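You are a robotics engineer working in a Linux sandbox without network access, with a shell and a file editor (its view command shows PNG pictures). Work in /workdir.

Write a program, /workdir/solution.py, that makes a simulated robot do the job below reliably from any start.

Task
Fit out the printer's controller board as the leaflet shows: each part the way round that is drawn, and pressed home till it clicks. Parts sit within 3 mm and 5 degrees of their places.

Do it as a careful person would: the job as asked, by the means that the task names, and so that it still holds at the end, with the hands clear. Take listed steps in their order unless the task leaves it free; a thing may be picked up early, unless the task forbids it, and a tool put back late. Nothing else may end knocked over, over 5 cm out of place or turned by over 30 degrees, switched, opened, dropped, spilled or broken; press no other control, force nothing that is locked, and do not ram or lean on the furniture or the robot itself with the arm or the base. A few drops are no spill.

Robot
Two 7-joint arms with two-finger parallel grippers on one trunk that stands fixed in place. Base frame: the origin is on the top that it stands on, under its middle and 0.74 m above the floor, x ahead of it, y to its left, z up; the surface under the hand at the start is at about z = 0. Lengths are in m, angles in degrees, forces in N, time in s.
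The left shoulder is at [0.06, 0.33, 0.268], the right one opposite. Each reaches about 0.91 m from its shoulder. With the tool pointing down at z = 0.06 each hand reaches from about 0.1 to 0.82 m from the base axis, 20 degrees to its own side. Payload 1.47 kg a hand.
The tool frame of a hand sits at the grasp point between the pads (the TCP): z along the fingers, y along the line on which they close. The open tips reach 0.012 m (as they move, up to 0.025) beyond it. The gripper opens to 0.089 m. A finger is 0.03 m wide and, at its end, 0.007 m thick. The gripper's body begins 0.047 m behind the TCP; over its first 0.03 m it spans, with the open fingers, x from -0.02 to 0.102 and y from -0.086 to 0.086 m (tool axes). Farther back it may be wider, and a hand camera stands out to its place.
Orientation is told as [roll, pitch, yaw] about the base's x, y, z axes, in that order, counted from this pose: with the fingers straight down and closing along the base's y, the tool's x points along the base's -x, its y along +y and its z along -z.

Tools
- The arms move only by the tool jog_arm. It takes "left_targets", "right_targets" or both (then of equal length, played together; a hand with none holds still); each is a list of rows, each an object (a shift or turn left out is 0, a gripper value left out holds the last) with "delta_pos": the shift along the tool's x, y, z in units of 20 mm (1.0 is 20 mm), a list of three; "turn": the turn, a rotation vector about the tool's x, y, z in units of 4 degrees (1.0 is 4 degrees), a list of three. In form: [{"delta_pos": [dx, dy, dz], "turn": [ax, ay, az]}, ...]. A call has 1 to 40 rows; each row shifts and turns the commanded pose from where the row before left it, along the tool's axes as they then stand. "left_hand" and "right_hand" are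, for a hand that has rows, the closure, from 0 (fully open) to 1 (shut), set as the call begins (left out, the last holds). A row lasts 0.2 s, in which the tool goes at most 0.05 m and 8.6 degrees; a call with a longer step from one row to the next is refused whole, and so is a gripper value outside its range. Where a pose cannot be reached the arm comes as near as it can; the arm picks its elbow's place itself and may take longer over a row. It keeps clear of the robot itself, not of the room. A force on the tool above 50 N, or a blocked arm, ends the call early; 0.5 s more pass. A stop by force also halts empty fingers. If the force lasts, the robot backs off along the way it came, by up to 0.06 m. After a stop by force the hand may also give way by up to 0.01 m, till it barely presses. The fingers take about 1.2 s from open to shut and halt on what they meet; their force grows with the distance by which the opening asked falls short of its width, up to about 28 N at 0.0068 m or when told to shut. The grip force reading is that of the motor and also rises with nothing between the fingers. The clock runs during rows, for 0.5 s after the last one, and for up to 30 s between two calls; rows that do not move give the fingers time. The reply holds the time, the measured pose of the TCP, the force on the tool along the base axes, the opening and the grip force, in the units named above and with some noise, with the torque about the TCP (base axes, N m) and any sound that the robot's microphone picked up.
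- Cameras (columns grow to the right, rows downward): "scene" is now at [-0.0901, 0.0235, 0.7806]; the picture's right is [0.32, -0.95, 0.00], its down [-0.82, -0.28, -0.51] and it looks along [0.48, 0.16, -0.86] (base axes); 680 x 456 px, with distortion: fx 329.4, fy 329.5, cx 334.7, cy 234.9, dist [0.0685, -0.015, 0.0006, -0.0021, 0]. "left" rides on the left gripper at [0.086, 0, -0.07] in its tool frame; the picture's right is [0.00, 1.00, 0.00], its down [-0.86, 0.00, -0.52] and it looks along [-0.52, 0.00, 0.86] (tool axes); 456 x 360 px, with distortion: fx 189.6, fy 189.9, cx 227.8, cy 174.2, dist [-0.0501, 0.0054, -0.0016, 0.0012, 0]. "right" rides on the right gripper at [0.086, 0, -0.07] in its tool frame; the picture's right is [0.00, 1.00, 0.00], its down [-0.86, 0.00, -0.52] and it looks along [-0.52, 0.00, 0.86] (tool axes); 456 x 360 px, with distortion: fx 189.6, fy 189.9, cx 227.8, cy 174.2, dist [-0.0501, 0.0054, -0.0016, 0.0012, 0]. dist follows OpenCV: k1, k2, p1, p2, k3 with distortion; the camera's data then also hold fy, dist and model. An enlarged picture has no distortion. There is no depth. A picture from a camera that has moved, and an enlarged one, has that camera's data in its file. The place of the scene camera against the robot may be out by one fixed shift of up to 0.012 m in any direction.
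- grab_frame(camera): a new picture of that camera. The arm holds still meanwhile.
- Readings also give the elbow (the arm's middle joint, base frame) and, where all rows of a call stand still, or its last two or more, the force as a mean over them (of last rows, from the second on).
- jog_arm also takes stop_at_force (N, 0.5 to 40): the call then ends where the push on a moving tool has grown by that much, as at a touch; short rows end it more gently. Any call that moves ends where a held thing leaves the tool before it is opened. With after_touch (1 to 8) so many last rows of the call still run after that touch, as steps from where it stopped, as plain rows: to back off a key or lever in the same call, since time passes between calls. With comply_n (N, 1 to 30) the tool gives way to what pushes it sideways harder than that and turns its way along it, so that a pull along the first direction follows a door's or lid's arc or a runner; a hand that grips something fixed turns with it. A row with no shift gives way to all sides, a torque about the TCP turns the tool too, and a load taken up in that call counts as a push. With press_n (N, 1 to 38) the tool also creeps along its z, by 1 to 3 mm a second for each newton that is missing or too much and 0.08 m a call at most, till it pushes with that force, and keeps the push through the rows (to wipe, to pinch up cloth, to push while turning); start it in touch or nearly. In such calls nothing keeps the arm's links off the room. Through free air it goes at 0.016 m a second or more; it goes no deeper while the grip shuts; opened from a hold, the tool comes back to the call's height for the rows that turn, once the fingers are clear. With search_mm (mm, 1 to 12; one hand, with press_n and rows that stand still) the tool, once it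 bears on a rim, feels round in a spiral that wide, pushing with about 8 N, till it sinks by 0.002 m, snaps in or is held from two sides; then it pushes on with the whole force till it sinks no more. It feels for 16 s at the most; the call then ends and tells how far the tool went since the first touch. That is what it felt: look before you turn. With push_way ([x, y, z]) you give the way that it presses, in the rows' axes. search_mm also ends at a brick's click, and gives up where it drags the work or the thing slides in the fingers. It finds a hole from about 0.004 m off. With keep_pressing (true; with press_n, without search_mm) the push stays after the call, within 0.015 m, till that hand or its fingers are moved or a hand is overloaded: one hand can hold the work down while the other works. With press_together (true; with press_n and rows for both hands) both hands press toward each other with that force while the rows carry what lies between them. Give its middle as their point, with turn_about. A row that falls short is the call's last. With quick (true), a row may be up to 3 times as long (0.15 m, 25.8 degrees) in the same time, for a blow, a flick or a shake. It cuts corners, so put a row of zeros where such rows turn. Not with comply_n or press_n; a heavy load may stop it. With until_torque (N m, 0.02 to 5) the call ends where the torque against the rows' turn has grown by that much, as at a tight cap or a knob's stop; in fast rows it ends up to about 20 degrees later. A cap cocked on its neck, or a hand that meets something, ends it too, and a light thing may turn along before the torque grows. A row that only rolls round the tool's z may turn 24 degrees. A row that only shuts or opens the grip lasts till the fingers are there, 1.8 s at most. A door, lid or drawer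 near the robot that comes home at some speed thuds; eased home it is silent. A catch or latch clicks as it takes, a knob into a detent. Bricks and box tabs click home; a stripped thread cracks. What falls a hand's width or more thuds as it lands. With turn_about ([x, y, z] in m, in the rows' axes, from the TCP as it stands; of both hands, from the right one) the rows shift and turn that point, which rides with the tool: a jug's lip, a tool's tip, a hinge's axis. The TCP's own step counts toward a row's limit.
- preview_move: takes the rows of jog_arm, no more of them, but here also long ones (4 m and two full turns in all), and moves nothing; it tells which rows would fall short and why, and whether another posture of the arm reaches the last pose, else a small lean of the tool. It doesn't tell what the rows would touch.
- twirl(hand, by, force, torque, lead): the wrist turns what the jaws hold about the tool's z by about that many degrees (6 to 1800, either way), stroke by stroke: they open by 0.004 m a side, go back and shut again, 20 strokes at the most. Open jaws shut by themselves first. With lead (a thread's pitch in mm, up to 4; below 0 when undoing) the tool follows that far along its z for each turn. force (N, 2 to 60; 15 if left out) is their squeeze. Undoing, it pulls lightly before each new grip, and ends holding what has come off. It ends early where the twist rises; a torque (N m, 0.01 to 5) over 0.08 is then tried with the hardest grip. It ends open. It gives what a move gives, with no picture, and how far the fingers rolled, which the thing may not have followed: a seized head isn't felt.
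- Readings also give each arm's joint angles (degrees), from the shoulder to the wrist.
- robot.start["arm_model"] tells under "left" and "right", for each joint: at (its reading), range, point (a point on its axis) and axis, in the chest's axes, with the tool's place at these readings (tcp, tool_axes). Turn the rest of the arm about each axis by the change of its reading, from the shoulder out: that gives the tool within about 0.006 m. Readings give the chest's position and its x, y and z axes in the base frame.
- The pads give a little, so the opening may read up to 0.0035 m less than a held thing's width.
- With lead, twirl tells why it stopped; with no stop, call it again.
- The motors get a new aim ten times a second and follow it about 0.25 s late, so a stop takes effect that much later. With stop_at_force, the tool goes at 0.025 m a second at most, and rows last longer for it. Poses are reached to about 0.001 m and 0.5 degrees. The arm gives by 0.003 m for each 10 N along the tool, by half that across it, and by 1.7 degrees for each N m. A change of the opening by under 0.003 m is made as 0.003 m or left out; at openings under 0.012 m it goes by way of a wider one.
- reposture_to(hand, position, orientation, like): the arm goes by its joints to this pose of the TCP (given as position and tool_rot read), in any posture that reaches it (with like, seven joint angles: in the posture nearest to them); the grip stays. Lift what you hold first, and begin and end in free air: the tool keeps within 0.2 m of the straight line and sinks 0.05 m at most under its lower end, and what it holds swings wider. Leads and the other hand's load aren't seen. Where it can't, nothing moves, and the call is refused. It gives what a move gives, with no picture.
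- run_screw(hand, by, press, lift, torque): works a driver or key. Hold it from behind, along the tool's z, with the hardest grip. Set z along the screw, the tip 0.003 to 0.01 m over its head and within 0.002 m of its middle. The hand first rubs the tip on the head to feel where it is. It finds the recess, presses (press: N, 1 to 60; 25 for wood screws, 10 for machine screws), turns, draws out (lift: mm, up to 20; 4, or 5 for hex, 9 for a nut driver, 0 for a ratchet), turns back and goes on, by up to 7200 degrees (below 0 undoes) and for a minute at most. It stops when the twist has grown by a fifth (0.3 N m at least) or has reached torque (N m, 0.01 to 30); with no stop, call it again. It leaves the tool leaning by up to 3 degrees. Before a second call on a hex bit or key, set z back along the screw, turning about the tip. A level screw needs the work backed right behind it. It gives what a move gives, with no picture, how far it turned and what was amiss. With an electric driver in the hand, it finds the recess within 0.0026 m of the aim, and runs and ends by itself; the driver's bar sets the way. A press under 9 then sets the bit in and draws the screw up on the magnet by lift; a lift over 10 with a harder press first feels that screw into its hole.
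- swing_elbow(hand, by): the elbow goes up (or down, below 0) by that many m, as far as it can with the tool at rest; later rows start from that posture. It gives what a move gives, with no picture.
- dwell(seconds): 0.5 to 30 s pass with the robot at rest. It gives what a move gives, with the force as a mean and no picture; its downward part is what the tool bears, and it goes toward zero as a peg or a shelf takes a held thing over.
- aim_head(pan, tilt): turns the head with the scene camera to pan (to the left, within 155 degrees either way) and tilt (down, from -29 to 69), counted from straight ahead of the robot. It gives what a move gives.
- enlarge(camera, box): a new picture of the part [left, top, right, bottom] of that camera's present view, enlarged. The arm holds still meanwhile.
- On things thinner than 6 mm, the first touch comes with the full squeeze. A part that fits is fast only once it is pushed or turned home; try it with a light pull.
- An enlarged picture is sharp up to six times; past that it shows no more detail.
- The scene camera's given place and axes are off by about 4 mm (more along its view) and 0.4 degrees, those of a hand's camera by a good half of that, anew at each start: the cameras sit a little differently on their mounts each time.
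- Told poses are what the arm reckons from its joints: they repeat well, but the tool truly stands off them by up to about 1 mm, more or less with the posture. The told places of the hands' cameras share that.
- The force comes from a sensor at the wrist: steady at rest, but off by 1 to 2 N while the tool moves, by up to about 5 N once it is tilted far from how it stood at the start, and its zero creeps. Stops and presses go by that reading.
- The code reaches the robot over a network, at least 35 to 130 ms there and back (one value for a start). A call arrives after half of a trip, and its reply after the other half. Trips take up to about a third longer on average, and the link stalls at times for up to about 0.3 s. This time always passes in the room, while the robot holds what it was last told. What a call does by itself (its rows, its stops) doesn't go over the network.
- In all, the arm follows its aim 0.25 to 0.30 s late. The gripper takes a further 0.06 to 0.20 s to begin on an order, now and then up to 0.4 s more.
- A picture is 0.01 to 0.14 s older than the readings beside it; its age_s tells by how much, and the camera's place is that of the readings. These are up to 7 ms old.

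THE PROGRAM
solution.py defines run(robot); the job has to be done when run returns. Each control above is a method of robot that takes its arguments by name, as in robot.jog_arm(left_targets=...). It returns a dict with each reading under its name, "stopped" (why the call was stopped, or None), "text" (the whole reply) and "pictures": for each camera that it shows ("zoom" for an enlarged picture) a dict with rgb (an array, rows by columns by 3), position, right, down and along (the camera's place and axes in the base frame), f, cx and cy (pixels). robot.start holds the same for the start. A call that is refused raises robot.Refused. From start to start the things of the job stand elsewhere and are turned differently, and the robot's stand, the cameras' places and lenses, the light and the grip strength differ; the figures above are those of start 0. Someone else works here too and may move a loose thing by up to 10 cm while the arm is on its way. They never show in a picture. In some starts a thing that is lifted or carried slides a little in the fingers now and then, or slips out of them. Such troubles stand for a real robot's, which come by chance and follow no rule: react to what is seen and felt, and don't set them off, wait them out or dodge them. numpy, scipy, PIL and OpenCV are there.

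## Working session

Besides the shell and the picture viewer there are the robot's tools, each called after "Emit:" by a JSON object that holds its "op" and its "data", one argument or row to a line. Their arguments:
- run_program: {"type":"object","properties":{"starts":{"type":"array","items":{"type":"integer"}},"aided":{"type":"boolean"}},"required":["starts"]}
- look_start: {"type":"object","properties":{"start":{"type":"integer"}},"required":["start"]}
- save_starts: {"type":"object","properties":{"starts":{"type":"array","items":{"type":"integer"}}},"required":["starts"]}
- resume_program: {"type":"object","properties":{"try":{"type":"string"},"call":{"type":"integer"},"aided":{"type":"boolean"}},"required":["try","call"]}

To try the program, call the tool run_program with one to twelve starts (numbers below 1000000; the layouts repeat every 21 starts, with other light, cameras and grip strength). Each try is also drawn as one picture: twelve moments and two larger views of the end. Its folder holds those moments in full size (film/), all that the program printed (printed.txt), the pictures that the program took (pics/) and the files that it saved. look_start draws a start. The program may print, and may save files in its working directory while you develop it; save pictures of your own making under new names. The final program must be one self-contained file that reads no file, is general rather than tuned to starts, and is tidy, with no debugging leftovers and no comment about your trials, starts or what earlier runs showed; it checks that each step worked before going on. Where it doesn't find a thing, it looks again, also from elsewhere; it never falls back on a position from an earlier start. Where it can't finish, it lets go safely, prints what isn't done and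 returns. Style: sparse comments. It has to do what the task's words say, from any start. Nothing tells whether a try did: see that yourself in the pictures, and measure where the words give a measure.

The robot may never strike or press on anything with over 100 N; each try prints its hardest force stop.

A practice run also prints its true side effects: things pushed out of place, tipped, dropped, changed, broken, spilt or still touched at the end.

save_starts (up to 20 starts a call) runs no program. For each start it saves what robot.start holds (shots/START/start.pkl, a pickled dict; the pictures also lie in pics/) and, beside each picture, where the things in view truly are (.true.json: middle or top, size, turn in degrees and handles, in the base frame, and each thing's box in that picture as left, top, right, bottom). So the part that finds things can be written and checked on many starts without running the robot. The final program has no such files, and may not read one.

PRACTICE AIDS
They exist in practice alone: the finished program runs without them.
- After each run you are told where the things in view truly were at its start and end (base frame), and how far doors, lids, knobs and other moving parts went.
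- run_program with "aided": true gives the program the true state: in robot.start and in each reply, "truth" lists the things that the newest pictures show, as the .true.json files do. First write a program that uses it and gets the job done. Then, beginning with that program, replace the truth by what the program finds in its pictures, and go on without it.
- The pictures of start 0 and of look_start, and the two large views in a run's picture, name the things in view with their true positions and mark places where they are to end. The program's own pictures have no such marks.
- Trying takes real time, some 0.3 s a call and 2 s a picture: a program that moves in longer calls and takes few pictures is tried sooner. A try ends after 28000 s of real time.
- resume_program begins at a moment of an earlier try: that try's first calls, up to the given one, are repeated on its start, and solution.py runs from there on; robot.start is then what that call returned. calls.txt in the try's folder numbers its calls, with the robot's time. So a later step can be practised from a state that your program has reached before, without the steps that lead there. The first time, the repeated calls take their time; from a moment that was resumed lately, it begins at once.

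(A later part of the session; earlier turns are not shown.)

```bash
cd /workdir && cat src/d_things.py src/f_space.py
```

```text
# ---------------------------------------------------------------- the things of the job

def headers(gauge):
    pins = [box('gold', 0.9, 0.9, (0, 6.3), (x, (i - 3.5) * 2.54)) for x in (-gauge, gauge) for i in range(8)]
    return pins + [box('black', 2.5, 20.3, (6.3, 8.6), (x, 0)) for x in (-gauge, gauge)]


def driver(*heat_sink):
    return Shape(1.3, *headers(6.35), box('purple', 15.2, 20.4, (8.6, 10.2)), disc('metal', 4.3, (10.2, 11.9), (0, -7)),
                 *[box('blue', x, (-3.1, 9.9), z) for x, z in heat_sink])


def radio():
    return [*headers(7.6), box('red', 17.9, (-16.1, 11.9), (8.6, 10.2)), box('metal', 14.6, (-4.6, 10.3), (10.2, 15.2))]


def card(*contacts):
    label = [box(colour, 19, (-1.07, -1.07), z) for colour, z in (('white', (13.2, 24.1)), ('orange', (24.1, 29.4)))]
    return [box('black', 24, 2.1, (0, 32)), *label, *[box('gold', x, (1.07, 1.07), (0.7, 6)) for x in contacts]]


def terminal(colour, poles):
    width = 5.08 * poles
    levers = [box('metal', 3, 2.6, (21.4, 22.2), (x, y)) for x in spaced(-width / 2, width / 2, 5.08) for y in (-4.4, 4.4)]
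    return [box(colour, width - 1.3, 8, (0, 7.5), bevel=(0.6, 0.6, 0)), box(colour, width + 0.9, 14, (7.5, 21.4), bevel=0.6), *levers]


def socket(colour, at, size, top, mouth, slots=(0,)):
    return [box(colour, *size, (PCB, top), at)] + [box('black', *mouth, (top + 0.02,) * 2, (at[0] + x, at[1])) for x in slots]


def board():
    solids = [box('metal', 210, 122.5, (0, 30.9)), box('metal', 221, 133, (30.9, 33.4), bevel=(0, 0, 6)),
              box('lacquer', 212.4, 126.2, (PCB - 1.6, PCB)), box('black', 15.6, 15.6, (PCB, 43.7), (-4, -5))]
    for x in range(-56, 57, 28):
        solids += socket('black', (x, 35), (19.4, 24.3), 50.5, (2.7, 20.5), (-6.35, 6.35))
        solids.append(disc('metal', 6.3, (PCB, 48), (x, 55)))
    solids += socket('black', (62, -5), (21.9, 24.3), 50.5, (2.7, 20.5), (-7.6, 7.6))
    solids += socket('metal', (-66, -5), (29.7, 7.9), 54.3, (25.6, 3.5))
    solids += socket('orange', (-76, -43), (35.2, 13.8), 51.1, (29.8, 8.9))
    for x in (-36, -5):
        solids += socket('green', (x, -43), (19.65, 13.8), 51.1, (15.1, 8.9))
    for x in (24, 50):
        solids += socket('black', (x, -43), (8.1, 20.9), 50.5, (2.7, 16.4))
    solids += socket('black', (82, -43), (16.8, 17.7), 50.5, (2.7, 13.9), (-5, 5))
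    return solids + [disc('black', 5.7, (PCB, 86.5), (x, 35)) for x in (-88, 88)]


def bridge():
    solids = [box('orange', 198, 46, (0, 7.5), bevel=(0, 0, 7))]
    for side in (-1, 1):
        solids += [box('black', 39.7, 39.7, (7.5, 17.7), (42 * side, 0), (0, 0, 2.6)),
                   disc('yellow', 14, (17.75, 17.75), (42 * side, 0)), disc('black', 37.5, (-0.02, -0.02), (42 * side, 0)),
                   *[disc('black', 6.6, (z, z), (88 * side, 0)) for z in (-0.02, 7.52)]]
    return solids


def leaflet():
    drawings = [(-137, 215, 75, 38), (2, 213, 75, 36), (138, 213, 75, 36), (-140, 124, 75, 36), (-14, 126, 105, 46),
                (140, 120, 70, 32), (-135, 34, 62, 28), (0, 42, 85, 36), (135, 30, 115, 42)]
    cells = [box('white', 135, 87.5, (2.05, 2.05), (x, y)) for x, y in ((-135.5, 49.5), (135.5, 49.5), (0, 137), (-135.5, 224.5), (135.5, 224.5))]
    return [box('white', 426, (0, 300), (0, 2)), box('orange', 112, 22, (2.1, 2.1), (135, 63)), *cells,
            *[box('green', w, h, (2.1, 2.1), (x, y)) for x, y, w, h in drawings]]


def holder():
    return [box('white', 144, 44, (0, 9.6)), *[box('black', 1.3, 15, (9.62, 9.62), (x, 0)) for x in (-55, -5.5)]]


def resting(shape, up, lean=0.0, lift=0.0):
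    """The pose in which that axis of the shape points up and its middle is over the origin."""
    R = {'z': np.eye(3), '-z': rot(0, 180), 'x': rot(1, -90 + lean), '-x': rot(1, 90 - lean),
         'y': rot(0, 90 - lean), '-y': rot(0, -90 + lean)}[up]
    low = min((corners(lo, hi) @ R[2]).min() for lo, hi in shape.bounds)
    return pose(R, -R @ shape.middle * (1, 1, 0) + (lift * MM - low) * Z)


class Kind:
    """A kind of thing. turns: in how many turns about its z it looks alike; ups: the axes that may point up as it lies,
    with a semicolon before the unusual ones. For the parts, in mm: seats: their places on the board, home and rim: the
    height of their foot when home and when it first touches, beside: a shift from the seat at which the foot lands on
    the rim, tops: how far up the part the finger tips may stay to fit it, waist: how far up a second hand may hold it.
    detail is the shape for close pictures, bulk the one for finding it among others.
    """

    def __init__(self, name, shape, colour, turns, ups, lean=0.0, seats=(), home=0.0, rim=0.0, beside=(0, 0), tops=(),
                 waist=0.0):
        self.name, self.colour, self.turns = name, colour, turns
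        self.shape = self.detail = self.bulk = shape
        self.usual, self.rests = ([resting(shape, up, lean * ('x' in up)) for up in some.split()]
                                  for some in (ups.split(';')[0], ups.replace(';', '')))
        sides = [resting(shape, up) for up in ('z', 'x', 'y', '-z', '-x', '-y')[:{1: 6, 2: 4}.get(turns, 2)]]
        self.sides = [side for side in sides if apply(side, shape.middle)[2] < 0.03]
        self.seats = [pose(p=np.array([x, y, home]) * MM) for x, y in seats]
        self.count, self.large = max(1, len(seats)), shape.radius > 0.05
        self.travel, self.beside = (rim - home) * MM, np.array([*beside, 0]) * MM
        self.tops, self.waist = np.array(tops) * MM, waist * MM
        self.alike = flat(0, 0, np.arange(turns) * 360 / turns)

    def rest_like(self, T):
        """The resting pose whose tilt is nearest to that of T."""
        return min((rest @ alike for rest in self.rests for alike in self.alike), key=lambda rest: norm(rest[2, :3] - T[2, :3]))


PCB = 41.4
DECK = PCB * MM
DRIVER = Kind('driver', driver((13.9, (10.2, 23))), 'blue', 1, 'x -x; z y -y -z', -3, [(x, 35) for x in range(-56, 57, 28)],
              44.3, 50.5, (2.8, 0), [13.8], 10.8)
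DRIVER.detail = driver((13.9, (10.2, 11.8)), *[((x - 0.55, x + 0.55), (11.8, 23)) for x in np.linspace(-6.4, 6.4, 6)])
RADIO = Kind('radio', Shape(1.3, *radio()), 'red', 1, 'z; x -x -z -y', -17, [(62, -5)], 44.3, 50.5, (2.8, 0), [8, 11], 9)
RADIO.bulk = Shape(1.3, *radio()[16:])
CARD = Kind('card', Shape(1.5, *card(*[(x - 0.85, x + 0.85) for x in spaced(-10.2, 10.2, 2.55)])), 'black', 1, 'y -y', 0,
            [(-66, -5)], 42, 54.3, (0, -2.9), [19], 15)
CARD.bulk = Shape(1.5, *card(19.6))
NARROW = Kind('narrow terminal', Shape(1.3, *terminal('green', 3)), 'green', 2, 'y; z x -z', 0, [(-36, -43), (-5, -43)],
              43.1, 51.1, (0, -4.5), [14.5], 12)
WIDE = Kind('wide terminal', Shape(1.5, *terminal('orange', 6)), 'orange', 2, 'y; z x -z', 0, [(-76, -43)],
            43.1, 51.1, (0, -4.5), [14.5], 12)
FUSE = Kind('fuse', Shape(1.1, box('blue', 4, 18.5, (6.4, 16.3)), box('blue', 5.3, 19.1, (16.3, 18.6)),
                          *[box('metal', 0.8, 5.2, (0, 6.4), (0, y)) for y in (-4.6, 4.6)]),
            'blue', 2, 'x; y -z', 4, [(24, -43), (50, -43)], 44.1, 50.5, (-2.7, 0), [14.3, 15.1], 12.1)
RELAY = Kind('relay', Shape(1.5, box('yellow', 15.3, 23, (6.8, 31), bevel=1), *[box('metal', 0.8, 12, (0, 6.8), (x, 0)) for x in (-5, 5)]),
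             'yellow', 2, 'x; z y -z', 0, [(82, -43)], 43.7, 50.5, (2.5, 0), [19], 15.5)
PILLAR = Kind('pillar', Shape(1.2, disc('ivory', 15, (0, 36)), disc('white', 15, (36.02, 36.02)), disc('black', 6.5, (36.05, 36.05))),
              'white', 12, 'z; x', 0, [(-88, 35), (88, 35)], 41.7, 88, (0, 5.4), [23], 19)
BRIDGE = Kind('fan bridge', Shape(3.0, *bridge()), 'orange', 2, 'z; -z y', 0, [(0, 35)], 77.7, 88, (0, 7), [2.2])
BOARD = Kind('board', Shape(2.5, *board()), 'green', 1, 'z')
HOLDER = Kind('holder', Shape(3.0, *holder(), box('black', 24, 2.1, (9.6, 36), (46.5, 0))), 'white', 1, 'z')
BARE_HOLDER = Shape(3.0, *holder())
LEAFLET = Kind('leaflet', Shape(16.0, *leaflet()), 'white', 1, 'z')
LEAFLET.usual = LEAFLET.rests = [pose(rot(0, 60), (0, -0.075, 0.002))]
STEPS = [DRIVER, RADIO, CARD, NARROW, WIDE, RELAY, FUSE, PILLAR, BRIDGE]
CARD_SLOT = pose(p=(0.0465, 0, 0.004))
LEDGES = {BOARD: (DECK, 0.051, 0.067), HOLDER: (0.0096,), BRIDGE: (0.0177,)}


class Thing:
    """One thing at the pose T. It moves with its base, if it has one.

    A vague one has only been seen from afar; a proven one has been seen closely or held. level is the height of the plane
    on which it lies flat, None if it doesn't. misses counts the vain attempts at it.
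    """

    def __init__(self, kind, T, base=None, vague=False, level=0.0):
        self.kind, self.shape = kind, BARE_HOLDER if kind is HOLDER else kind.shape
        self.base, self.vague, self.proven, self.level, self.misses = base, vague, False, level, 0
        self.T = T

    @property
    def T(self):
        return self.base.T @ self.own if self.base else self.own

    @T.setter
    def T(self, T):
        self.own = inv(self.base.T) @ T if self.base else T

    def rebase(self, base):
        self.base, self.T = base, self.T

    @property
    def middle(self):
        return apply(self.T, self.shape.middle)

    @property
    def lies_flat(self):
        return self.level is not None and not self.base

    @property
    def astray(self):
        return self.level != 0

    def flattened(self, level):
        """The nearest pose in which it rests on the plane at that height."""
        rest = self.kind.rest_like(self.T)
        M = self.T[:3, :3] @ rest[:3, :3].T
        return flat(*self.middle[:2], np.degrees(np.arctan2(M[1, 0] - M[0, 1], M[0, 0] + M[1, 1])), level) @ rest

    def settle(self):
        if self.lies_flat:
            self.T = self.flattened(self.level)


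def tip_reach(width):
    """How far the finger tips stand beyond the TCP at this opening."""
    return np.sqrt(0.0549 ** 2 - ((width - 0.0176) / 2) ** 2) - 0.0296


@functools.lru_cache(64)
def fingers(width):
    tip, half, solids = tip_reach(width) / MM, width / MM / 2, []
    for s in (-1, 1):
        solids += [box('black', 29.1, (s * half, s * (half + 1.83)), (tip - 37.6, tip - 0.6), bevel=(0, 2.8, 0)),
                   box('black', 32.1, (s * (half + 1.83), s * (half + 6.83)), (tip - 38.6, tip), bevel=(0, 3.3, 0)),
                   box('black', 17.4, (s * (half + 6.83), s * (half + 13.5)), (tip - 38.6, tip - 9.4), bevel=(0, 4, 0))]
    return Shape(1.2, *solids)


# ---------------------------------------------------------------- clearance

# Balls (x, y, z, radius) that cover each link of the left arm, in the link's axes; the right arm is its mirror image.
LINKS = {1: [(0, 0, 0, 58), (0, -60, 0, 62), (0, -50, 65, 60), (0, -15, 135, 58)],
         2: [(0, 0, 195, 52), (25, 0, 250, 54), (52, 0, 293, 52)],
         3: [(0, 45, 0, 50), (0, 88, 0, 50), (-35, 90, 50, 50), (-70, 72, 100, 52), (-77, 20, 122, 54)],
         4: [(0, 0, -160, 46), (0, 25, -105, 50), (0, 52, -50, 44), (0, 50, 0, 46)],
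         5: [(0, 0, 0, 46), (-40, 0, 0, 48), (-76, 0, 0, 48), (-76, 0, 50, 46)]}
BODY = [(0, 0, -150, 48), *[(2, y, z, 36) for y in (-22, 22) for z in (-118, -90)],
        *[(4, y, -66, 28) for y in (-28, 0, 28)], *[(-44, -5, z, 22) for z in (-90, -112)],
        (94, 0, -81, 27), (66, 0, -102, 15), (45, 0, -122, 15)]
COLUMN = [(0, 0, z, r) for z, r in ((-255, 66), (-215, 60), (-170, 58), (-120, 58), (-65, 60))]
FOOT = [(*spot, z, 21) for spot in 33 * rot(2, np.arange(0, 360, 30))[:, :2, 0] for z in (14, 36)]
MAST = [(x, 0, 88, 40) for x in (44, 10, -25, -60, -95)] + [(10 - z / 6, 0, z, 45) for z in range(150, 800, 55)]
PARK, PARK_ASIDE = np.array([[turn, -12, 0, 40, 0, 150, 0.0] for turn in (20, -70)])


def hand_balls(width):
    """Balls that cover the hand: the small ones are its fingers."""
    tip, half = tip_reach(width) / MM, width / MM / 2
    side = [(x, half + 3.4, tip - z, 3.6) for x in np.linspace(-12.4, 12.4, 6) for z in (3.5, 8.5)]
    side += [(x, half + 3.4, tip - z, 3.8) for x in (-12.4, 12.4) for z in (14, 20, 26, 32)]
    side += [(x, half + y, tip - 1.2, 1.2) for x in (-14.3, 14.3) for y in (1.2, 5.6)]
    side += [(x, half + 7.5, tip - z, 7) for x in (-4, 4) for z in (15.5, 24, 32)]
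    side += [(x, y, z, 12) for x in (-6, 6) for y, z in ((half + 11, tip - 44), (half + 27, tip - 53), (half + 41, tip - 64))]
    side = np.array(side)
    return np.vstack([BODY, side, side * (1, -1, 1, 1)]) * MM


def place(T, balls):
    at = apply(T, balls[:, :3])
    return np.concatenate([at, np.broadcast_to(balls[:, 3:], at.shape[:-1] + (1,))], -1)


def arm_balls(hand, q):
    F, mirror = frames(hand, q), np.array([1, -SIGN[hand][0], 1, 1]) * MM
    return np.concatenate([place(F[i], balls * mirror) for i, balls in LINKS.items()], -2)


def column_balls(hand):
    return place(pose(p=SHOULDER[hand]), np.array(COLUMN) * MM)


def load_balls(shape):
    half = (shape.hi - shape.lo) / 2
    if shape.radius < 0.05:
        return np.array([[*shape.middle, shape.radius]])
    spots = grid(spaced(-half[0], half[0], 0.02), spaced(-half[1], half[1], 0.02), [0]) + shape.middle
    return np.c_[spots, np.full(len(spots), 0.016)]


def boxes_of(thing):
    """The boxes (pose, low corner, high corner) that an arm must stay out of."""
    shape, T = thing.shape, thing.T
    if thing.kind is LEAFLET:
        return [(T, (-0.22, 0, -0.3), (0.22, 0.305, 0.006)), (T @ inv(LEAFLET.usual[0]), (-0.26, 0.16, 0), (0.26, 0.6, 0.32))]
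    if thing.kind.large:
        boxes = shape.bounds[np.ptp(shape.bounds, axis=1).min(1) > MM]
        # The finger tips may come down to the board's face.
        boxes[np.abs(boxes[:, 1, 2] - DECK) < 0.003, :, 2] = DECK - 0.003, DECK - 0.0015
        return [(T, lo, hi) for lo, hi in boxes]
    return [(T, shape.lo, shape.hi)]


def apart(a, b):
    """The least gap between two sets of balls."""
    d = norm(a[..., :, None, :3] - b[..., None, :, :3]) - a[..., :, None, 3] - b[..., None, :, 3]
    return d.min((-1, -2))


class Space:
    """What one arm has to keep clear of: the table, the things, the robot, and all beyond the known work area."""

    def __init__(self, hand, things, balls, area, barred=()):
        self.hand, self.column, self.barred = hand, column_balls(hand), barred
        self.balls = np.vstack([np.array(FOOT + MAST) * MM, balls])
        boxes = [b for thing in things for b in boxes_of(thing)] or [(np.eye(4), -Z, -Z)]
        self.boxes = inv(np.array([T @ pose(p=np.add(lo, hi) / 2) for T, lo, hi in boxes]))
        self.half = np.array([np.subtract(hi, lo) / 2 for _, lo, hi in boxes])
        self.sides = rot(2, np.arange(0, 360, 15.0))[:, :, 0]
        self.hull = (np.array(area) @ self.sides.T).max(0)

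    def inside(self, p):
        return (self.hull - p @ self.sides.T).min(-1)

    def room(self, balls, table=True):
        """How much room the balls have, up to about 0.1 m; without table, the small ones may touch that."""
        p, r = balls[..., :3], balls[..., 3]
        spots = p.reshape(-1, 3)
        mid, reach = (spots.min(0) + spots.max(0)) / 2, norm(np.ptp(spots, axis=0)) / 2 + r.max() + 0.1
        d = np.minimum(self.inside(p) + 0.24, np.where(table | (r > 0.01), p[..., 2], 1.0))
        near = norm(np.maximum(np.abs(self.boxes[:, :3, :3] @ mid + self.boxes[:, :3, 3]) - self.half, 0)) < reach
        if near.any():
            local = (p @ self.boxes[near, :3, :3].reshape(-1, 3).T).reshape(*r.shape, -1, 3) + self.boxes[near, :3, 3]
            d = np.minimum(d, norm(np.maximum(np.abs(local) - self.half[near], 0)).min(-1))
        near = self.balls[norm(self.balls[:, :3] - mid) - self.balls[:, 3] < reach]
        return np.minimum((d - r).min(-1), apart(balls, near) if len(near) else 1.0)

    def hand_room(self, T, width, table=True):
        balls = hand_balls(width)
        balls[:, 3] += np.where(balls[:, 3] > 0.01, 4 * MM, 0)
        balls = place(T, balls)
        return np.minimum(self.room(balls, table), apart(balls, self.column) - 5 * MM)

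    def arm_room(self, q, extra):
        """The room of the links, and of the hand (extra: its balls) against its own arm."""
        links, hand = arm_balls(self.hand, q), place(forward(self.hand, q), extra)
        own = np.minimum(apart(links[..., 12:, :], self.column), apart(links[..., 14:, :], links[..., :4, :]))
        return np.min([self.room(links) - 0.015, own - 0.01, apart(hand, links[..., :13, :]) - 0.01], 0)

    def stance(self, path, near, width):
        """The easiest clear postures along tool poses, leaning to those near a given one; None if there are none."""
        qs = postures(self.hand, path[0], margin=9)
        for q in self.barred:
            qs = qs[np.abs(qs - q).max(1) > 30]
        if not len(qs):
            return None
        qs = qs[np.argsort(strain(self.hand, qs) + norm(qs - near) / 250)]
        body = hand_balls(width)[:len(BODY)]
        for some in np.array_split(qs, len(qs) // 24 + 1):
            for q in some[self.arm_room(some, body) > 0.004][::4]:
                along = self.along(q, path, width)
                if along is not None:
                    return along
        return None

    def along(self, q, path, width):
        """The postures along tool poses from a given one, if they are clear; else None."""
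        qs = follow(self.hand, q, path)
        return qs if qs is not None and self.arm_room(qs, hand_balls(width)[:len(BODY)]).min() > 0 else None

    def route(self, start, goal, balls, rng, shunned=(), margin=0.03, low=False):
        """Postures to pass, in straight joint moves, on a clear way from one to the other; None if none is found.

        It keeps away from the middles of the shunned moves. A low way keeps the tool near the table and over the work area.
        """
        tools = forward(self.hand, np.array([start, goal]))[:, :3, 3]
        ceiling, border = tools[:, 2].max() + 0.15, min(self.inside(tools).min(), 0) - 0.07

        def room(q):
            T = forward(self.hand, q)
            hand, tool = place(T, balls), T[..., :3, 3]
            high = (hand[..., 2] - hand[..., 3]).min(-1) - 0.05
            if low:
                high = np.min([high, ceiling - tool[..., 2], self.inside(tool) - border], 0)
            for a, b in shunned:
                high = np.where(norm(q - (a + b) / 2) < 0.35 * norm(b - a), -1, high)
            return np.min([self.arm_room(q, balls) + 0.02, self.room(hand), apart(hand, self.column), high], 0)

        def free(a, b):
            f = np.linspace(0, 1, int(np.abs(b - a).max() / 3) + 2)[:, None]
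            qs = a + f * (b - a)
            need = np.minimum(margin, np.min([ends[i] + np.abs(qs - q).max(1) / 3000 for i, q in enumerate((start, goal))], 0))
            return all((room(qs[i::4]) > need[i::4]).all() for i in range(min(4, len(qs))))

        ends = np.minimum(room(np.array([start, goal])), margin) - 0.004
        if free(start, goal):
            return [goal]
        mix = rng.random((600 if low else 300, 2)) ** (1, 5 if low else 1.5)
        vias = start + mix[:, :1] * (goal - start)
        vias[:, [1, 3, 5]] += mix[:, 1:] * (PARK - vias)[:, [1, 3, 5]]
        vias = np.clip(vias + rng.normal(0, 40, vias.shape) * rng.random((len(vias), 1)), LOW + 12, HIGH - 12)
        vias = vias[np.argsort(norm(vias - start) + norm(vias - goal))]
        vias = vias[room(vias) > margin + 0.01]
        for via in vias[:50]:
            if free(start, via) and free(via, goal):
                return [via, goal]
        trees = [[start]], [[goal]]
        for i in range((150 if low else 500) if len(vias) else 0):
            aim = vias[rng.integers(len(vias))] + rng.normal(0, 25, 7)
            path = min(trees[i % 2], key=lambda path: norm(path[-1] - aim))
            via = np.clip(path[-1] + unit(aim - path[-1]) * rng.uniform(8, 50), LOW + 10, HIGH - 10)
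            if free(path[-1], via):
                trees[i % 2].append(path + [via])
                rest = min(trees[1 - i % 2], key=lambda path: norm(path[-1] - via))
                if free(via, rest[-1]):
                    stops, way = (path + [via] + rest[::-1])[::1 - 2 * (i % 2)], []
                    while len(stops) > 1:
                        stops = stops[next((j for j in range(len(stops) - 1, 1, -1) if free(stops[0], stops[j])), 1):]
                        way.append(stops[0])
                    return way
        return None


def legs(hand, start, goal):
    """Stops along a straight move of the joints, between which the tool stays near a straight line."""
    for count in range(1, 9):
        stops = np.linspace(start, goal, count + 1)
        paths = forward(hand, np.linspace(stops[:-1], stops[1:], 9))[..., :3, 3]
        sag = (np.minimum(paths[0], paths[-1]) - paths)[..., 2].max()
        if norm(paths - np.linspace(paths[0], paths[-1], 9)).max() < 0.12 and sag < 0.03:
            break
    return stops[1:]


def strain(hand, q):
    """How awkward postures are: near the joints' stops, with a low or swung elbow, a wrist bent back, or nearly singular."""
    F = frames(hand, q)
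    ease = np.linalg.svd(jacobian(hand, F) / np.repeat([0.3, 1], 3)[:, None], compute_uv=False)[..., -1]
    stops = (((2 * q - LOW - HIGH) / (HIGH - LOW)) ** 8).sum(-1)
    wrist = ramp(q[..., 5], 25, -5) + ramp(np.abs(q[..., 4]), 90, 140) + ramp(q[..., 3], 45, 30)
    return 2 * stops + 0.15 / (ease + 0.02) + 6 * (0.57 - F[3][..., 2, 3]) + (q[..., 2] / 100) ** 2 + 1.5 * wrist
```

```bash
cd /workdir && cat src/e_vision.py
```

```text
# ---------------------------------------------------------------- vision

def ramp(v, lo, hi):
    return np.clip((v - lo) / (hi - lo), 0, 1)


def tints_of(rgb):
    """How much each pixel speaks for each colour, from -1 to 1."""
    rgb = rgb.astype(np.float32)
    top, low = (functools.reduce(pick, cv2.split(rgb)) for pick in (np.maximum, np.minimum))
    plain = rgb[(top - low < 0.2 * top) & (top > 60)]
    grey = np.median(plain, 0) if len(plain) > 0.15 * top.size else np.full(3, 130, np.float32)
    rgb = rgb * (grey.mean() / grey)
    hue, sat, top = cv2.split(cv2.cvtColor(rgb, cv2.COLOR_RGB2HSV))
    vivid, light = ramp(sat * top / (top + 25), 0.08, 0.28), top / grey.mean()
    glare = ramp(light, 1.05, 1.15) * ramp(top, 190, 240) * (1 - vivid)
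    out = [2 * vivid * ramp(180 - np.abs(np.abs(hue - h) - 180), 1.5 * w, 0.7 * w) - 1 + 0.9 * glare for h, w in HUES.values()]
    out.append(2 * ramp(light, 0.75, 0.45) * ramp(sat * top, 45, 22) - 1)
    bright = min(1.25, 250 / grey.mean())
    out.append((1 - vivid) * (ramp(light, 1.02, max(bright, 1.1)) + 0.9) - 0.9 - 0.8 * ramp(light, 0.6, 0.35))
    out.append(0.6 * ramp(np.abs(np.log(light + 1e-3)), 0.12, 0.4) * (1 - vivid) - 0.8 * vivid)
    out.append(out[-1] - 1.2 * ramp(light, 0.55, 0.35))
    out.append(1.3 * ramp(sat, 0.04, 0.14) * ramp(np.abs(hue - 125), 60, 40) - 0.3 + 0.3 * glare)
    return np.array(out, np.float32)


class Picture:
    """A pinhole picture, with the things that may block the view in it."""

    def __init__(self, rgb, f, centre, T, blockers, balls):
        self.rgb, self.f, self.centre, self.T = rgb, f, np.array(centre, float), T
        self.blockers, self.balls = blockers, balls
        self.eye, self.size, self.cues = T[:3, 3], np.array(rgb.shape[1::-1]), None

    def of(self, *things):
        """The picture as a view of these things, which then do not count as blocking it."""
        others = {key: blocker for key, blocker in self.blockers.items() if key not in things}
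        return Picture(self.rgb, self.f, self.centre, self.T, others, self.balls)

    def project(self, pts):
        c = (pts - self.eye) @ self.T[:3, :3]
        return c[..., :2] / np.maximum(c[..., 2:], 1e-3) * self.f + self.centre

    def ground(self, uv, z=0.0):
        ray = np.concatenate([(uv - self.centre) / self.f, np.ones_like(uv[..., :1])], -1) @ self.T[:3, :3].T
        return self.eye + ray * (z - self.eye[2]) / np.minimum(ray[..., 2:], -1e-3)

    def pixel(self, point):
        """The size of a pixel at that point."""
        return max((point - self.eye) @ self.T[:3, 2], 0.02) / self.f

    def framed(self, pts, border=1):
        uv = self.project(pts)
        return ((uv > border) & (uv < self.size - 1 - border)).all(-1)

    def shows(self, pts, border=1):
        keep = self.framed(pts, border)
        if len(self.balls):
            to, way = self.balls[:, :3] - self.eye, unit(pts - self.eye)
            along = np.clip(way @ to.T, 0, norm(pts - self.eye)[:, None])
            keep &= ((to ** 2).sum(1) - 2 * along * (way @ to.T) + along ** 2 > self.balls[:, 3] ** 2).all(1)
        for shape, T in self.blockers.values():
            local = apply(inv(T), np.vstack([pts[keep], self.eye]))
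            keep[keep] = ~shape.hides(local[:-1], local[-1])
        return keep

    def window(self, point, reach, pixel):
        """The surroundings of a point, at no finer a scale than the given pixel size."""
        half = 1.25 * reach / self.pixel(point) + 4
        lo = np.clip(self.project(point) - half, 0, self.size - 8).astype(int)
        hi = np.clip(self.project(point) + half, lo + 8, self.size).astype(int)
        k = min(1.0, self.pixel(point) / pixel)
        k = max(k, 6 / (hi - lo).min())
        rgb = cv2.resize(self.rgb[lo[1]:hi[1], lo[0]:hi[0]], None, fx=k, fy=k, interpolation=cv2.INTER_AREA)
        ray = unit(point - self.eye)

        def off_line(p):
            return norm(p - self.eye - ray * np.clip((p - self.eye) @ ray, 0, norm(point - self.eye))[..., None])

        near = {key: (shape, T) for key, (shape, T) in self.blockers.items()
                if off_line(apply(T, shape.middle)) < shape.radius + reach}
        balls = self.balls[off_line(self.balls[:, :3]) < self.balls[:, 3] + reach]
        return Picture(rgb, self.f * k, (self.centre - lo + 0.5) * k - 0.5, self.T, near, balls)

    def evidence(self):
        """The colour maps, then maps of the edges that run in each of eight directions."""
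        if self.cues is None:
            soft = cv2.GaussianBlur(self.rgb.astype(np.float32), (0, 0), 0.6)
            gx, gy = cv2.Sobel(soft, -1, 1, 0) / 8, cv2.Sobel(soft, -1, 0, 1) / 8
            level = 0.035 * cv2.blur(soft.max(2), (5, 5)) + 2.5
            edges = []
            for a in np.arange(8) * np.pi / 8:
                across, along = norm(gx * np.cos(a) + gy * np.sin(a)), norm(gy * np.cos(a) - gx * np.sin(a))
                g = np.maximum(across - along, 0) / level
                edges.append(g * g / (1 + g * g))
            edges = [e - 0.7 * cv2.blur(e, (9, 9)) - 0.08 for e in edges]
            self.cues = np.pad(np.concatenate([tints_of(self.rgb), np.array(edges, np.float32)]), ((0, 0), (1, 1), (1, 1)))
        return self.cues

    def blank(self, level):
        """Wipes the evidence wherever the view of the plane at that height is blocked."""
        cells = np.maximum(self.size // 3, 1)
        uv = (grid(np.arange(cells[1]), np.arange(cells[0]))[:, ::-1] + 0.5) * self.size / cells - 0.5
        clear = np.float32(self.shows(self.ground(uv, level), -1)).reshape(cells[::-1])
        self.evidence()[:, 1:-1, 1:-1] *= cv2.resize(clear, self.rgb.shape[1::-1])

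    def outline(self, shape, T):
        """The visible edge points of a shape, where they fall in the picture, and the normals there."""
        pts, way = shape.outline(apply(inv(T), self.eye))
        pts, way = apply(T, pts), way @ T[:3, :3].T
        uv = self.project(pts)
        run = (self.project(pts + way * 1e-4) - uv) / 1e-4 * self.pixel(apply(T, shape.middle))
        return pts, uv, unit(run)[:, ::-1] * (1, -1), np.minimum(norm(run), 1)


def samples(pic, shape, T):
    """Points of the shape that face the camera, the map of evidence that each is read from, and their weights."""
    pts, _, normal, length = pic.outline(shape, T)
    spots, area, colour = shape.surface(apply(inv(T), pic.eye))
    way = np.round(np.arctan2(normal[:, 1], normal[:, 0]) / np.pi * 8).astype(int) % 8 + len(COLOURS)
    weight = np.r_[length * shape.step / shape.radius / 6, area / shape.radius ** 2 / 1.5]
    return np.vstack([pts, apply(T, spots)]), np.r_[way, colour], weight


def read(pic, pts, layer, shifts=np.zeros((1, 3))):
    R = pic.T[:3, :3].astype(np.float32)
    c = (np.float32(pts - pic.eye) @ R).T[:, None] + (np.float32(shifts) @ R).T[:, :, None]
    u, v = (np.clip(c[i] / np.maximum(c[2], 1e-3) * pic.f + (pic.centre[i] + 1.5), 0, pic.size[i] + 1).astype(np.int32)
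            for i in (0, 1))
    cues = pic.evidence()
    return cues.take((np.int32(layer) * cues.shape[1] + v) * cues.shape[2] + u)


def rate(pic, shape, T):
    """How well the picture bears out the shape at T, and how much of it is in view."""
    pts, layer, weight = samples(pic, shape, T)
    clear = pic.shows(pts)
    return read(pic, pts[clear], layer[clear])[0] @ weight[clear], weight[clear].sum() / (weight.sum() + 1e-9)


def slide(pic, shape, T, shifts):
    """The best rating of the shape among the shifts, and the pose; a few points sift out the hopeless ones first."""
    pts, layer, weight = samples(pic, shape, T)
    for count, keep in ((40, len(shifts) // 5), (160, 30)):
        if len(shifts) > 150:
            few = np.searchsorted(np.cumsum(weight), spaced(0, weight.sum(), weight.sum() / count))
            shifts = shifts[np.argpartition(-read(pic, pts[few], layer[few], shifts).sum(1), keep)[:keep]]
    marks = read(pic, pts, layer, shifts) @ weight
    return marks.max(), shifted(T, shifts[marks.argmax()])


def fit(views, T, spread, slack, prior=None):
    """Pulls a shape's edges onto those in the pictures, from up to slack away; views are (picture, shape).

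    spread is a 6 x n basis of the likely errors of the prior pose: shifts and turns about the shape's middle.
    Returns the pose and the share of the visible edges that were found in the last view.
    """
    prior = T if prior is None else prior
    pivot, found = views[0][1].middle, 0.0
    for shrink in (1, 1, 0.7, 0.5, 0.35, 0.25, 0.25):
        mid = apply(T, pivot)
        rows, misses, weights = [], [], []
        for pic, shape in views:
            pts, uv, normal, length = pic.outline(shape, T)
            keep, found = pic.shows(pts) & (length > 0.3), 0.0
            if keep.sum() < 8:
                continue
            pts, uv, normal = pts[keep], uv[keep], normal[keep]
            depth = (pts - pic.eye) @ pic.T[:3, 2]
            width = max(slack * shrink / pic.pixel(mid), 1.0)
            miss, trust = nearest_edges(pic, uv, normal, width)
            pull = np.c_[normal, -((uv - pic.centre) * normal).sum(1) / pic.f] @ pic.T[:3, :3].T
            rows.append(np.c_[pull, np.cross(pts - mid, pull)] @ spread)
            misses.append(miss * depth / pic.f)
            noise = np.hypot(0.25 * MM, 0.8 * pic.pixel(mid)) * max(1, len(pts) / 40) ** 0.5
            weights.append(trust / (1 + (miss / width * 1.5) ** 2) ** 2 / noise ** 2)
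            found = np.mean((trust > 0.3) & (np.abs(miss) < max(1.0, 0.3 * MM / pic.pixel(mid))))
        if not rows:
            break
        J, miss, w = np.vstack(rows), np.concatenate(misses), np.concatenate(weights)
        off = np.r_[mid - apply(prior, pivot), Rotation.from_matrix(T[:3, :3] @ prior[:3, :3].T).as_rotvec()]
        step = spread @ np.linalg.solve((J.T * w) @ J + np.eye(J.shape[1]), (J.T * w) @ miss - np.linalg.pinv(spread) @ off)
        R = Rotation.from_rotvec(step[3:]).as_matrix()
        T = pose(R, mid + step[:3] - R @ mid) @ T
    return T, found


def nearest_edges(pic, uv, normal, width):
    """For each point, how far along its normal the likeliest edge lies (pixels), and how clear that is."""
    t = np.arange(-np.ceil(2 * width) - 2, np.ceil(2 * width) + 2.1, 0.5)
    strip = 0
    for aside in (-1, 0, 1):
        at = np.float32((uv + aside * normal[:, ::-1] * (1, -1))[:, None] + t[:, None] * normal[:, None])
        strip = strip + cv2.remap(pic.rgb, at, None, cv2.INTER_LINEAR, borderMode=cv2.BORDER_REPLICATE) / np.float32(3)
    g = norm(strip[:, 3:] - strip[:, :-3]) / (0.06 * (strip[:, 3:] + strip[:, :-3]).max(2) + 6)
    t = (t[3:] + t[:-3])[1:-1] / 2
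    before, peak, after = g[:, :-2], g[:, 1:-1], g[:, 2:]
    clear = peak ** 2 / (1 + peak ** 2) * (peak >= before) * (peak > after)
    pick = np.arange(len(uv)), np.argmax(clear * peak ** 0.3 * np.exp(-0.5 * (t / width) ** 2), 1)
    fine = 0.25 * (after - before)[pick] / np.maximum((2 * peak - before - after)[pick], 1e-6)
    return t[pick[1]] + np.clip(fine, -0.25, 0.25), clear[pick]


def doubt(shift, turn, R=np.eye(3)):
    """A basis for fit: likely shifts (mm) along and turns (degrees) about the axes R."""
    S = np.kron(np.eye(2), R) * np.r_[np.multiply(shift, MM), np.radians(turn)]
    return S[:, norm(S.T) > 0]


def shortlist(pic, shape, guesses, shifts, keep, step=0.0):
    """The best few distinct poses among the guesses and their shifts, which are a step apart."""
    mid = apply(guesses[0], shape.middle)
    view = pic.window(mid, shape.radius + norm(shifts).max(), 0.75 * max(step, shape.step))
    view.blank(mid[2])
    best = []
    for _, T in sorted((slide(view, shape, T, shifts) for T in guesses), key=lambda t: -t[0]):
        if len(best) < keep and all(angle(T, S) > 15 or gap(T, S) > shape.radius / 2 for S in best):
            best.append(T)
    return best


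def refine(pic, shape, T, spread):
    """The pose fitted to the picture: (rating, pose, share seen)."""
    view = pic.window(apply(T, shape.middle), shape.radius + 3 * shape.step, 0.3 * shape.step)
    T = fit([(view, shape)], T, spread, shape.step)[0]
    mark, seen = rate(view, shape, T)
    return mark, T, seen


def likeness(pic, kind, T):
    """How well the picture bears out both the outline and the colours of a part at T: about 0.3 if it is there, else near 0."""
    shape = kind.bulk
    view = pic.window(apply(T, shape.middle), shape.radius + 3 * shape.step, 0.3 * shape.step)
    pts, layer, weight = samples(view, shape, T)
    clear, edge, marks = weight * view.shows(pts), layer >= len(COLOURS), read(view, pts, layer)[0]
    edges, colours, chief = (marks[some] @ clear[some] / (clear[some].sum() + 1e-9)
                             for some in (edge, ~edge, np.isin(layer, [COLOURS.index(name) for name in (kind.colour, 'ivory')])))
    return max(edges, 0) * ramp(colours + chief, -1.4, 1.2) * ramp(clear.sum() / weight.sum(), 0.2, 0.8)


def swung(T, shape, turns):
    """The pose turned about the shape's middle by rotation vectors (degrees)."""
    mid = apply(T, shape.middle)
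    return pose(Rotation.from_rotvec(turns, degrees=True).as_matrix(), mid) @ shifted(T, -mid)


def spun(T, shape, yaws):
    return swung(T, shape, np.outer(yaws, Z))


def stitch(pics):
    """One picture from tiles that were taken from one place."""
    f = min(p.f for p in pics)
    lo = np.min([-p.centre * f / p.f for p in pics], 0)
    hi = np.max([(p.size - 1 - p.centre) * f / p.f for p in pics], 0)
    rgb = np.zeros((*(hi - lo).astype(int)[::-1], 3), np.uint8)
    rgb[:] = np.median(pics[len(pics) // 2].rgb, (0, 1))
    for p in pics:
        k = f / p.f
        cv2.warpAffine(p.rgb, np.c_[k * np.eye(2), -k * p.centre - lo], rgb.shape[1::-1], rgb, borderMode=cv2.BORDER_TRANSPARENT)
    return Picture(rgb, f, -lo, pics[0].T, pics[0].blockers, pics[0].balls)


def disc_of_shifts(radius, step):
    n = max(0, np.ceil(radius / step))
    shifts = grid(*[np.arange(-n, n + 1) * step] * 2, [0])
    return shifts[norm(shifts) < max(radius, 0) + 0.7 * step]


def turned(kind, at, rests, step):
    """All the ways in which a thing may lie at a place, told apart to about that step."""
    turn = 360 / kind.turns if all(rest[2, 2] > 0.9 for rest in rests) else 360
    yaws = np.linspace(0, turn, int(turn / np.degrees(1.8 * step / kind.shape.radius)) + 1, endpoint=False)
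    return np.concatenate([flat(at[0], at[1], yaws, at[2]) @ rest for rest in rests])


def locate(pic, kind, at, radius, rests, keep=4):
    """Searches the table around a place for a thing of this kind: (rating, pose, share seen)."""
    shape = kind.shape
    step = max(0.9 * shape.rough.step, 1.2 * pic.pixel(at))
    starts = shortlist(pic, shape.rough, turned(kind, at, rests, step), disc_of_shifts(radius, step), keep)
    if shape.rough is not shape:
        near = disc_of_shifts(1.2 * step, 0.9 * shape.step)
        starts = [shortlist(pic, shape, spun(T, shape, (-5, -2.5, 0, 2.5, 5)), near, 1)[0] for T in starts]
    spread = doubt((5, 5, 0.5 + pic.pixel(at) / MM), (0.5, 0.5, 10))
    return max((refine(pic, shape, T, spread) for T in starts), key=lambda t: t[0])


def sweep(pic, kind, at, radius):
    """Searches a wide stretch of the table for one of the large things: (rating, pose, share seen)."""
    rough = kind.shape.rough
    shifts = grid(*[spaced(-0.17, 0.17, rough.step)] * 2, [0])
    tiles = [p for p in disc_of_shifts(radius - 0.15, 0.33) + at if pic.framed(p, -0.2 / pic.pixel(p))]
    found = [T for p in tiles for T in shortlist(pic, rough, turned(kind, p, kind.usual, rough.step), shifts, 2)]
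    found.sort(key=lambda T: -refine(pic, rough, T, doubt((5, 5, 2), (0, 0, 10)))[0])
    return max((locate(pic, kind, apply(T, rough.middle) * (1, 1, 0), 0.06, kind.usual, 2) for T in found[:3]),
               key=lambda t: t[0], default=(0, None, 0))


def comb(pic, kind, at, half, keep):
    """The likeliest poses of a part that lies on any of its sides in a square around a place."""
    step = max(kind.bulk.rough.step, min(0.0022, half / 10))
    shifts = grid(*[spaced(-half, half, step)] * 2, [0])
    return shortlist(pic, kind.bulk.rough, turned(kind, at, kind.sides, 1.3 * step), shifts, keep, step)


def tumble(pic, shape, starts):
    """Tips, turns and shifts rough poses, ever more finely, to where they match the picture best."""
    for form, by in ((shape.rough, 22), (shape.rough, 13), (shape.rough, 7), (shape, 3))[:3 + (shape.rough is not shape)]:
        step, range_ = max(form.step, 0.0016), norm(apply(starts[0], shape.middle) - pic.eye)
        nearer = np.arange(-1, 2) * step * range_ / shape.radius if shape.rough is not shape else [0]
        shifts = grid(*[np.arange(-3, 4) * 0.7 * step] * 2, nearer) @ pic.T[:3, :3].T
        guesses = np.concatenate([swung(T, shape, by * grid(*[(0, -1, 1)] * 3)) for T in starts])
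        starts = shortlist(pic, form, guesses, shifts, len(starts), step)
    return [refine(pic, shape, T, doubt((3, 3, 3), (8, 8, 8)))[1] for T in starts]


def gauge(pics, kind, at):
    """The pose of a part that lies anyhow near a place, from two views: (likeness, pose)."""
    shape, finds = kind.bulk, []
    for pic, other in (pics, pics[::-1]):
        for T in tumble(pic, shape, comb(pic, kind, at, 0.012 + shape.radius / 3, 8)):
            mid = apply(T, shape.middle)
            depths = np.arange(-0.035, 0.035, 0.001)[:, None] * unit(mid - pic.eye)
            T = slide(other.window(mid, shape.radius + 0.025, 0.75 * shape.step), shape, T, depths)[1]
            views = [(one.window(apply(T, shape.middle), shape.radius + 0.005, 0.25 * shape.step), shape) for one in pics]
            for slack in (1.1, 0.5):
                T = fit(views, T, doubt((3, 3, 3), (8, 8, 8)), slack * shape.step)[0]
            finds.append((np.mean([likeness(one, kind, T) for one in pics]), T))
    return max(finds, key=lambda find: find[0])


def hints(pic, kind, at, radius):
    """Places on the table, near the given one, where the picture has the colour of this part; the best first."""
    size = np.prod(np.sort(kind.shape.hi - kind.shape.lo)[1:]) ** 0.5
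    cell = size / 12
    side = np.arange(-radius - size, radius + size, cell)
    cells = (grid(side, side, [0.036 if kind.colour == 'white' else 0.008]) + at).reshape(len(side), len(side), 3)
    small = pic.window(at, 2 * (radius + size), cell)
    plan = cv2.remap(small.rgb, np.float32(small.project(cells)), None, cv2.INTER_LINEAR, borderMode=cv2.BORDER_REPLICATE)
    tints = ramp(tints_of(plan), -0.1, 1) if kind.colour != 'white' else tints_of(plan) / 2 + 0.5
    if kind.colour == 'white':
        light = np.log(plan.max(2) + np.float32(10))
        speck = cv2.morphologyEx(light, cv2.MORPH_CLOSE, cv2.getStructuringElement(cv2.MORPH_ELLIPSE, (7, 7))) - light
        strength = cv2.GaussianBlur(speck, (0, 0), 1) - 2 * cv2.blur(speck, (25, 25))
    else:
        tint = tints[COLOURS.index(kind.colour)]
        strength = cv2.GaussianBlur(tint, (0, 0), 3) - cv2.GaussianBlur(tint, (0, 0), 12)
    strength *= ramp(cv2.blur(1 - tints[:len(HUES) + 1].max(0), (37, 37)), 0.25, 0.6)
    top = (strength == cv2.dilate(strength, np.ones((9, 9)))) & (strength > 0.03)
    places = cells[top][np.argsort(-strength[top])]
    places = places[pic.shows(places) & (norm((places - at)[:, :2]) < radius + cell)]
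    return places * (1, 1, 0) + at[2] * Z
```

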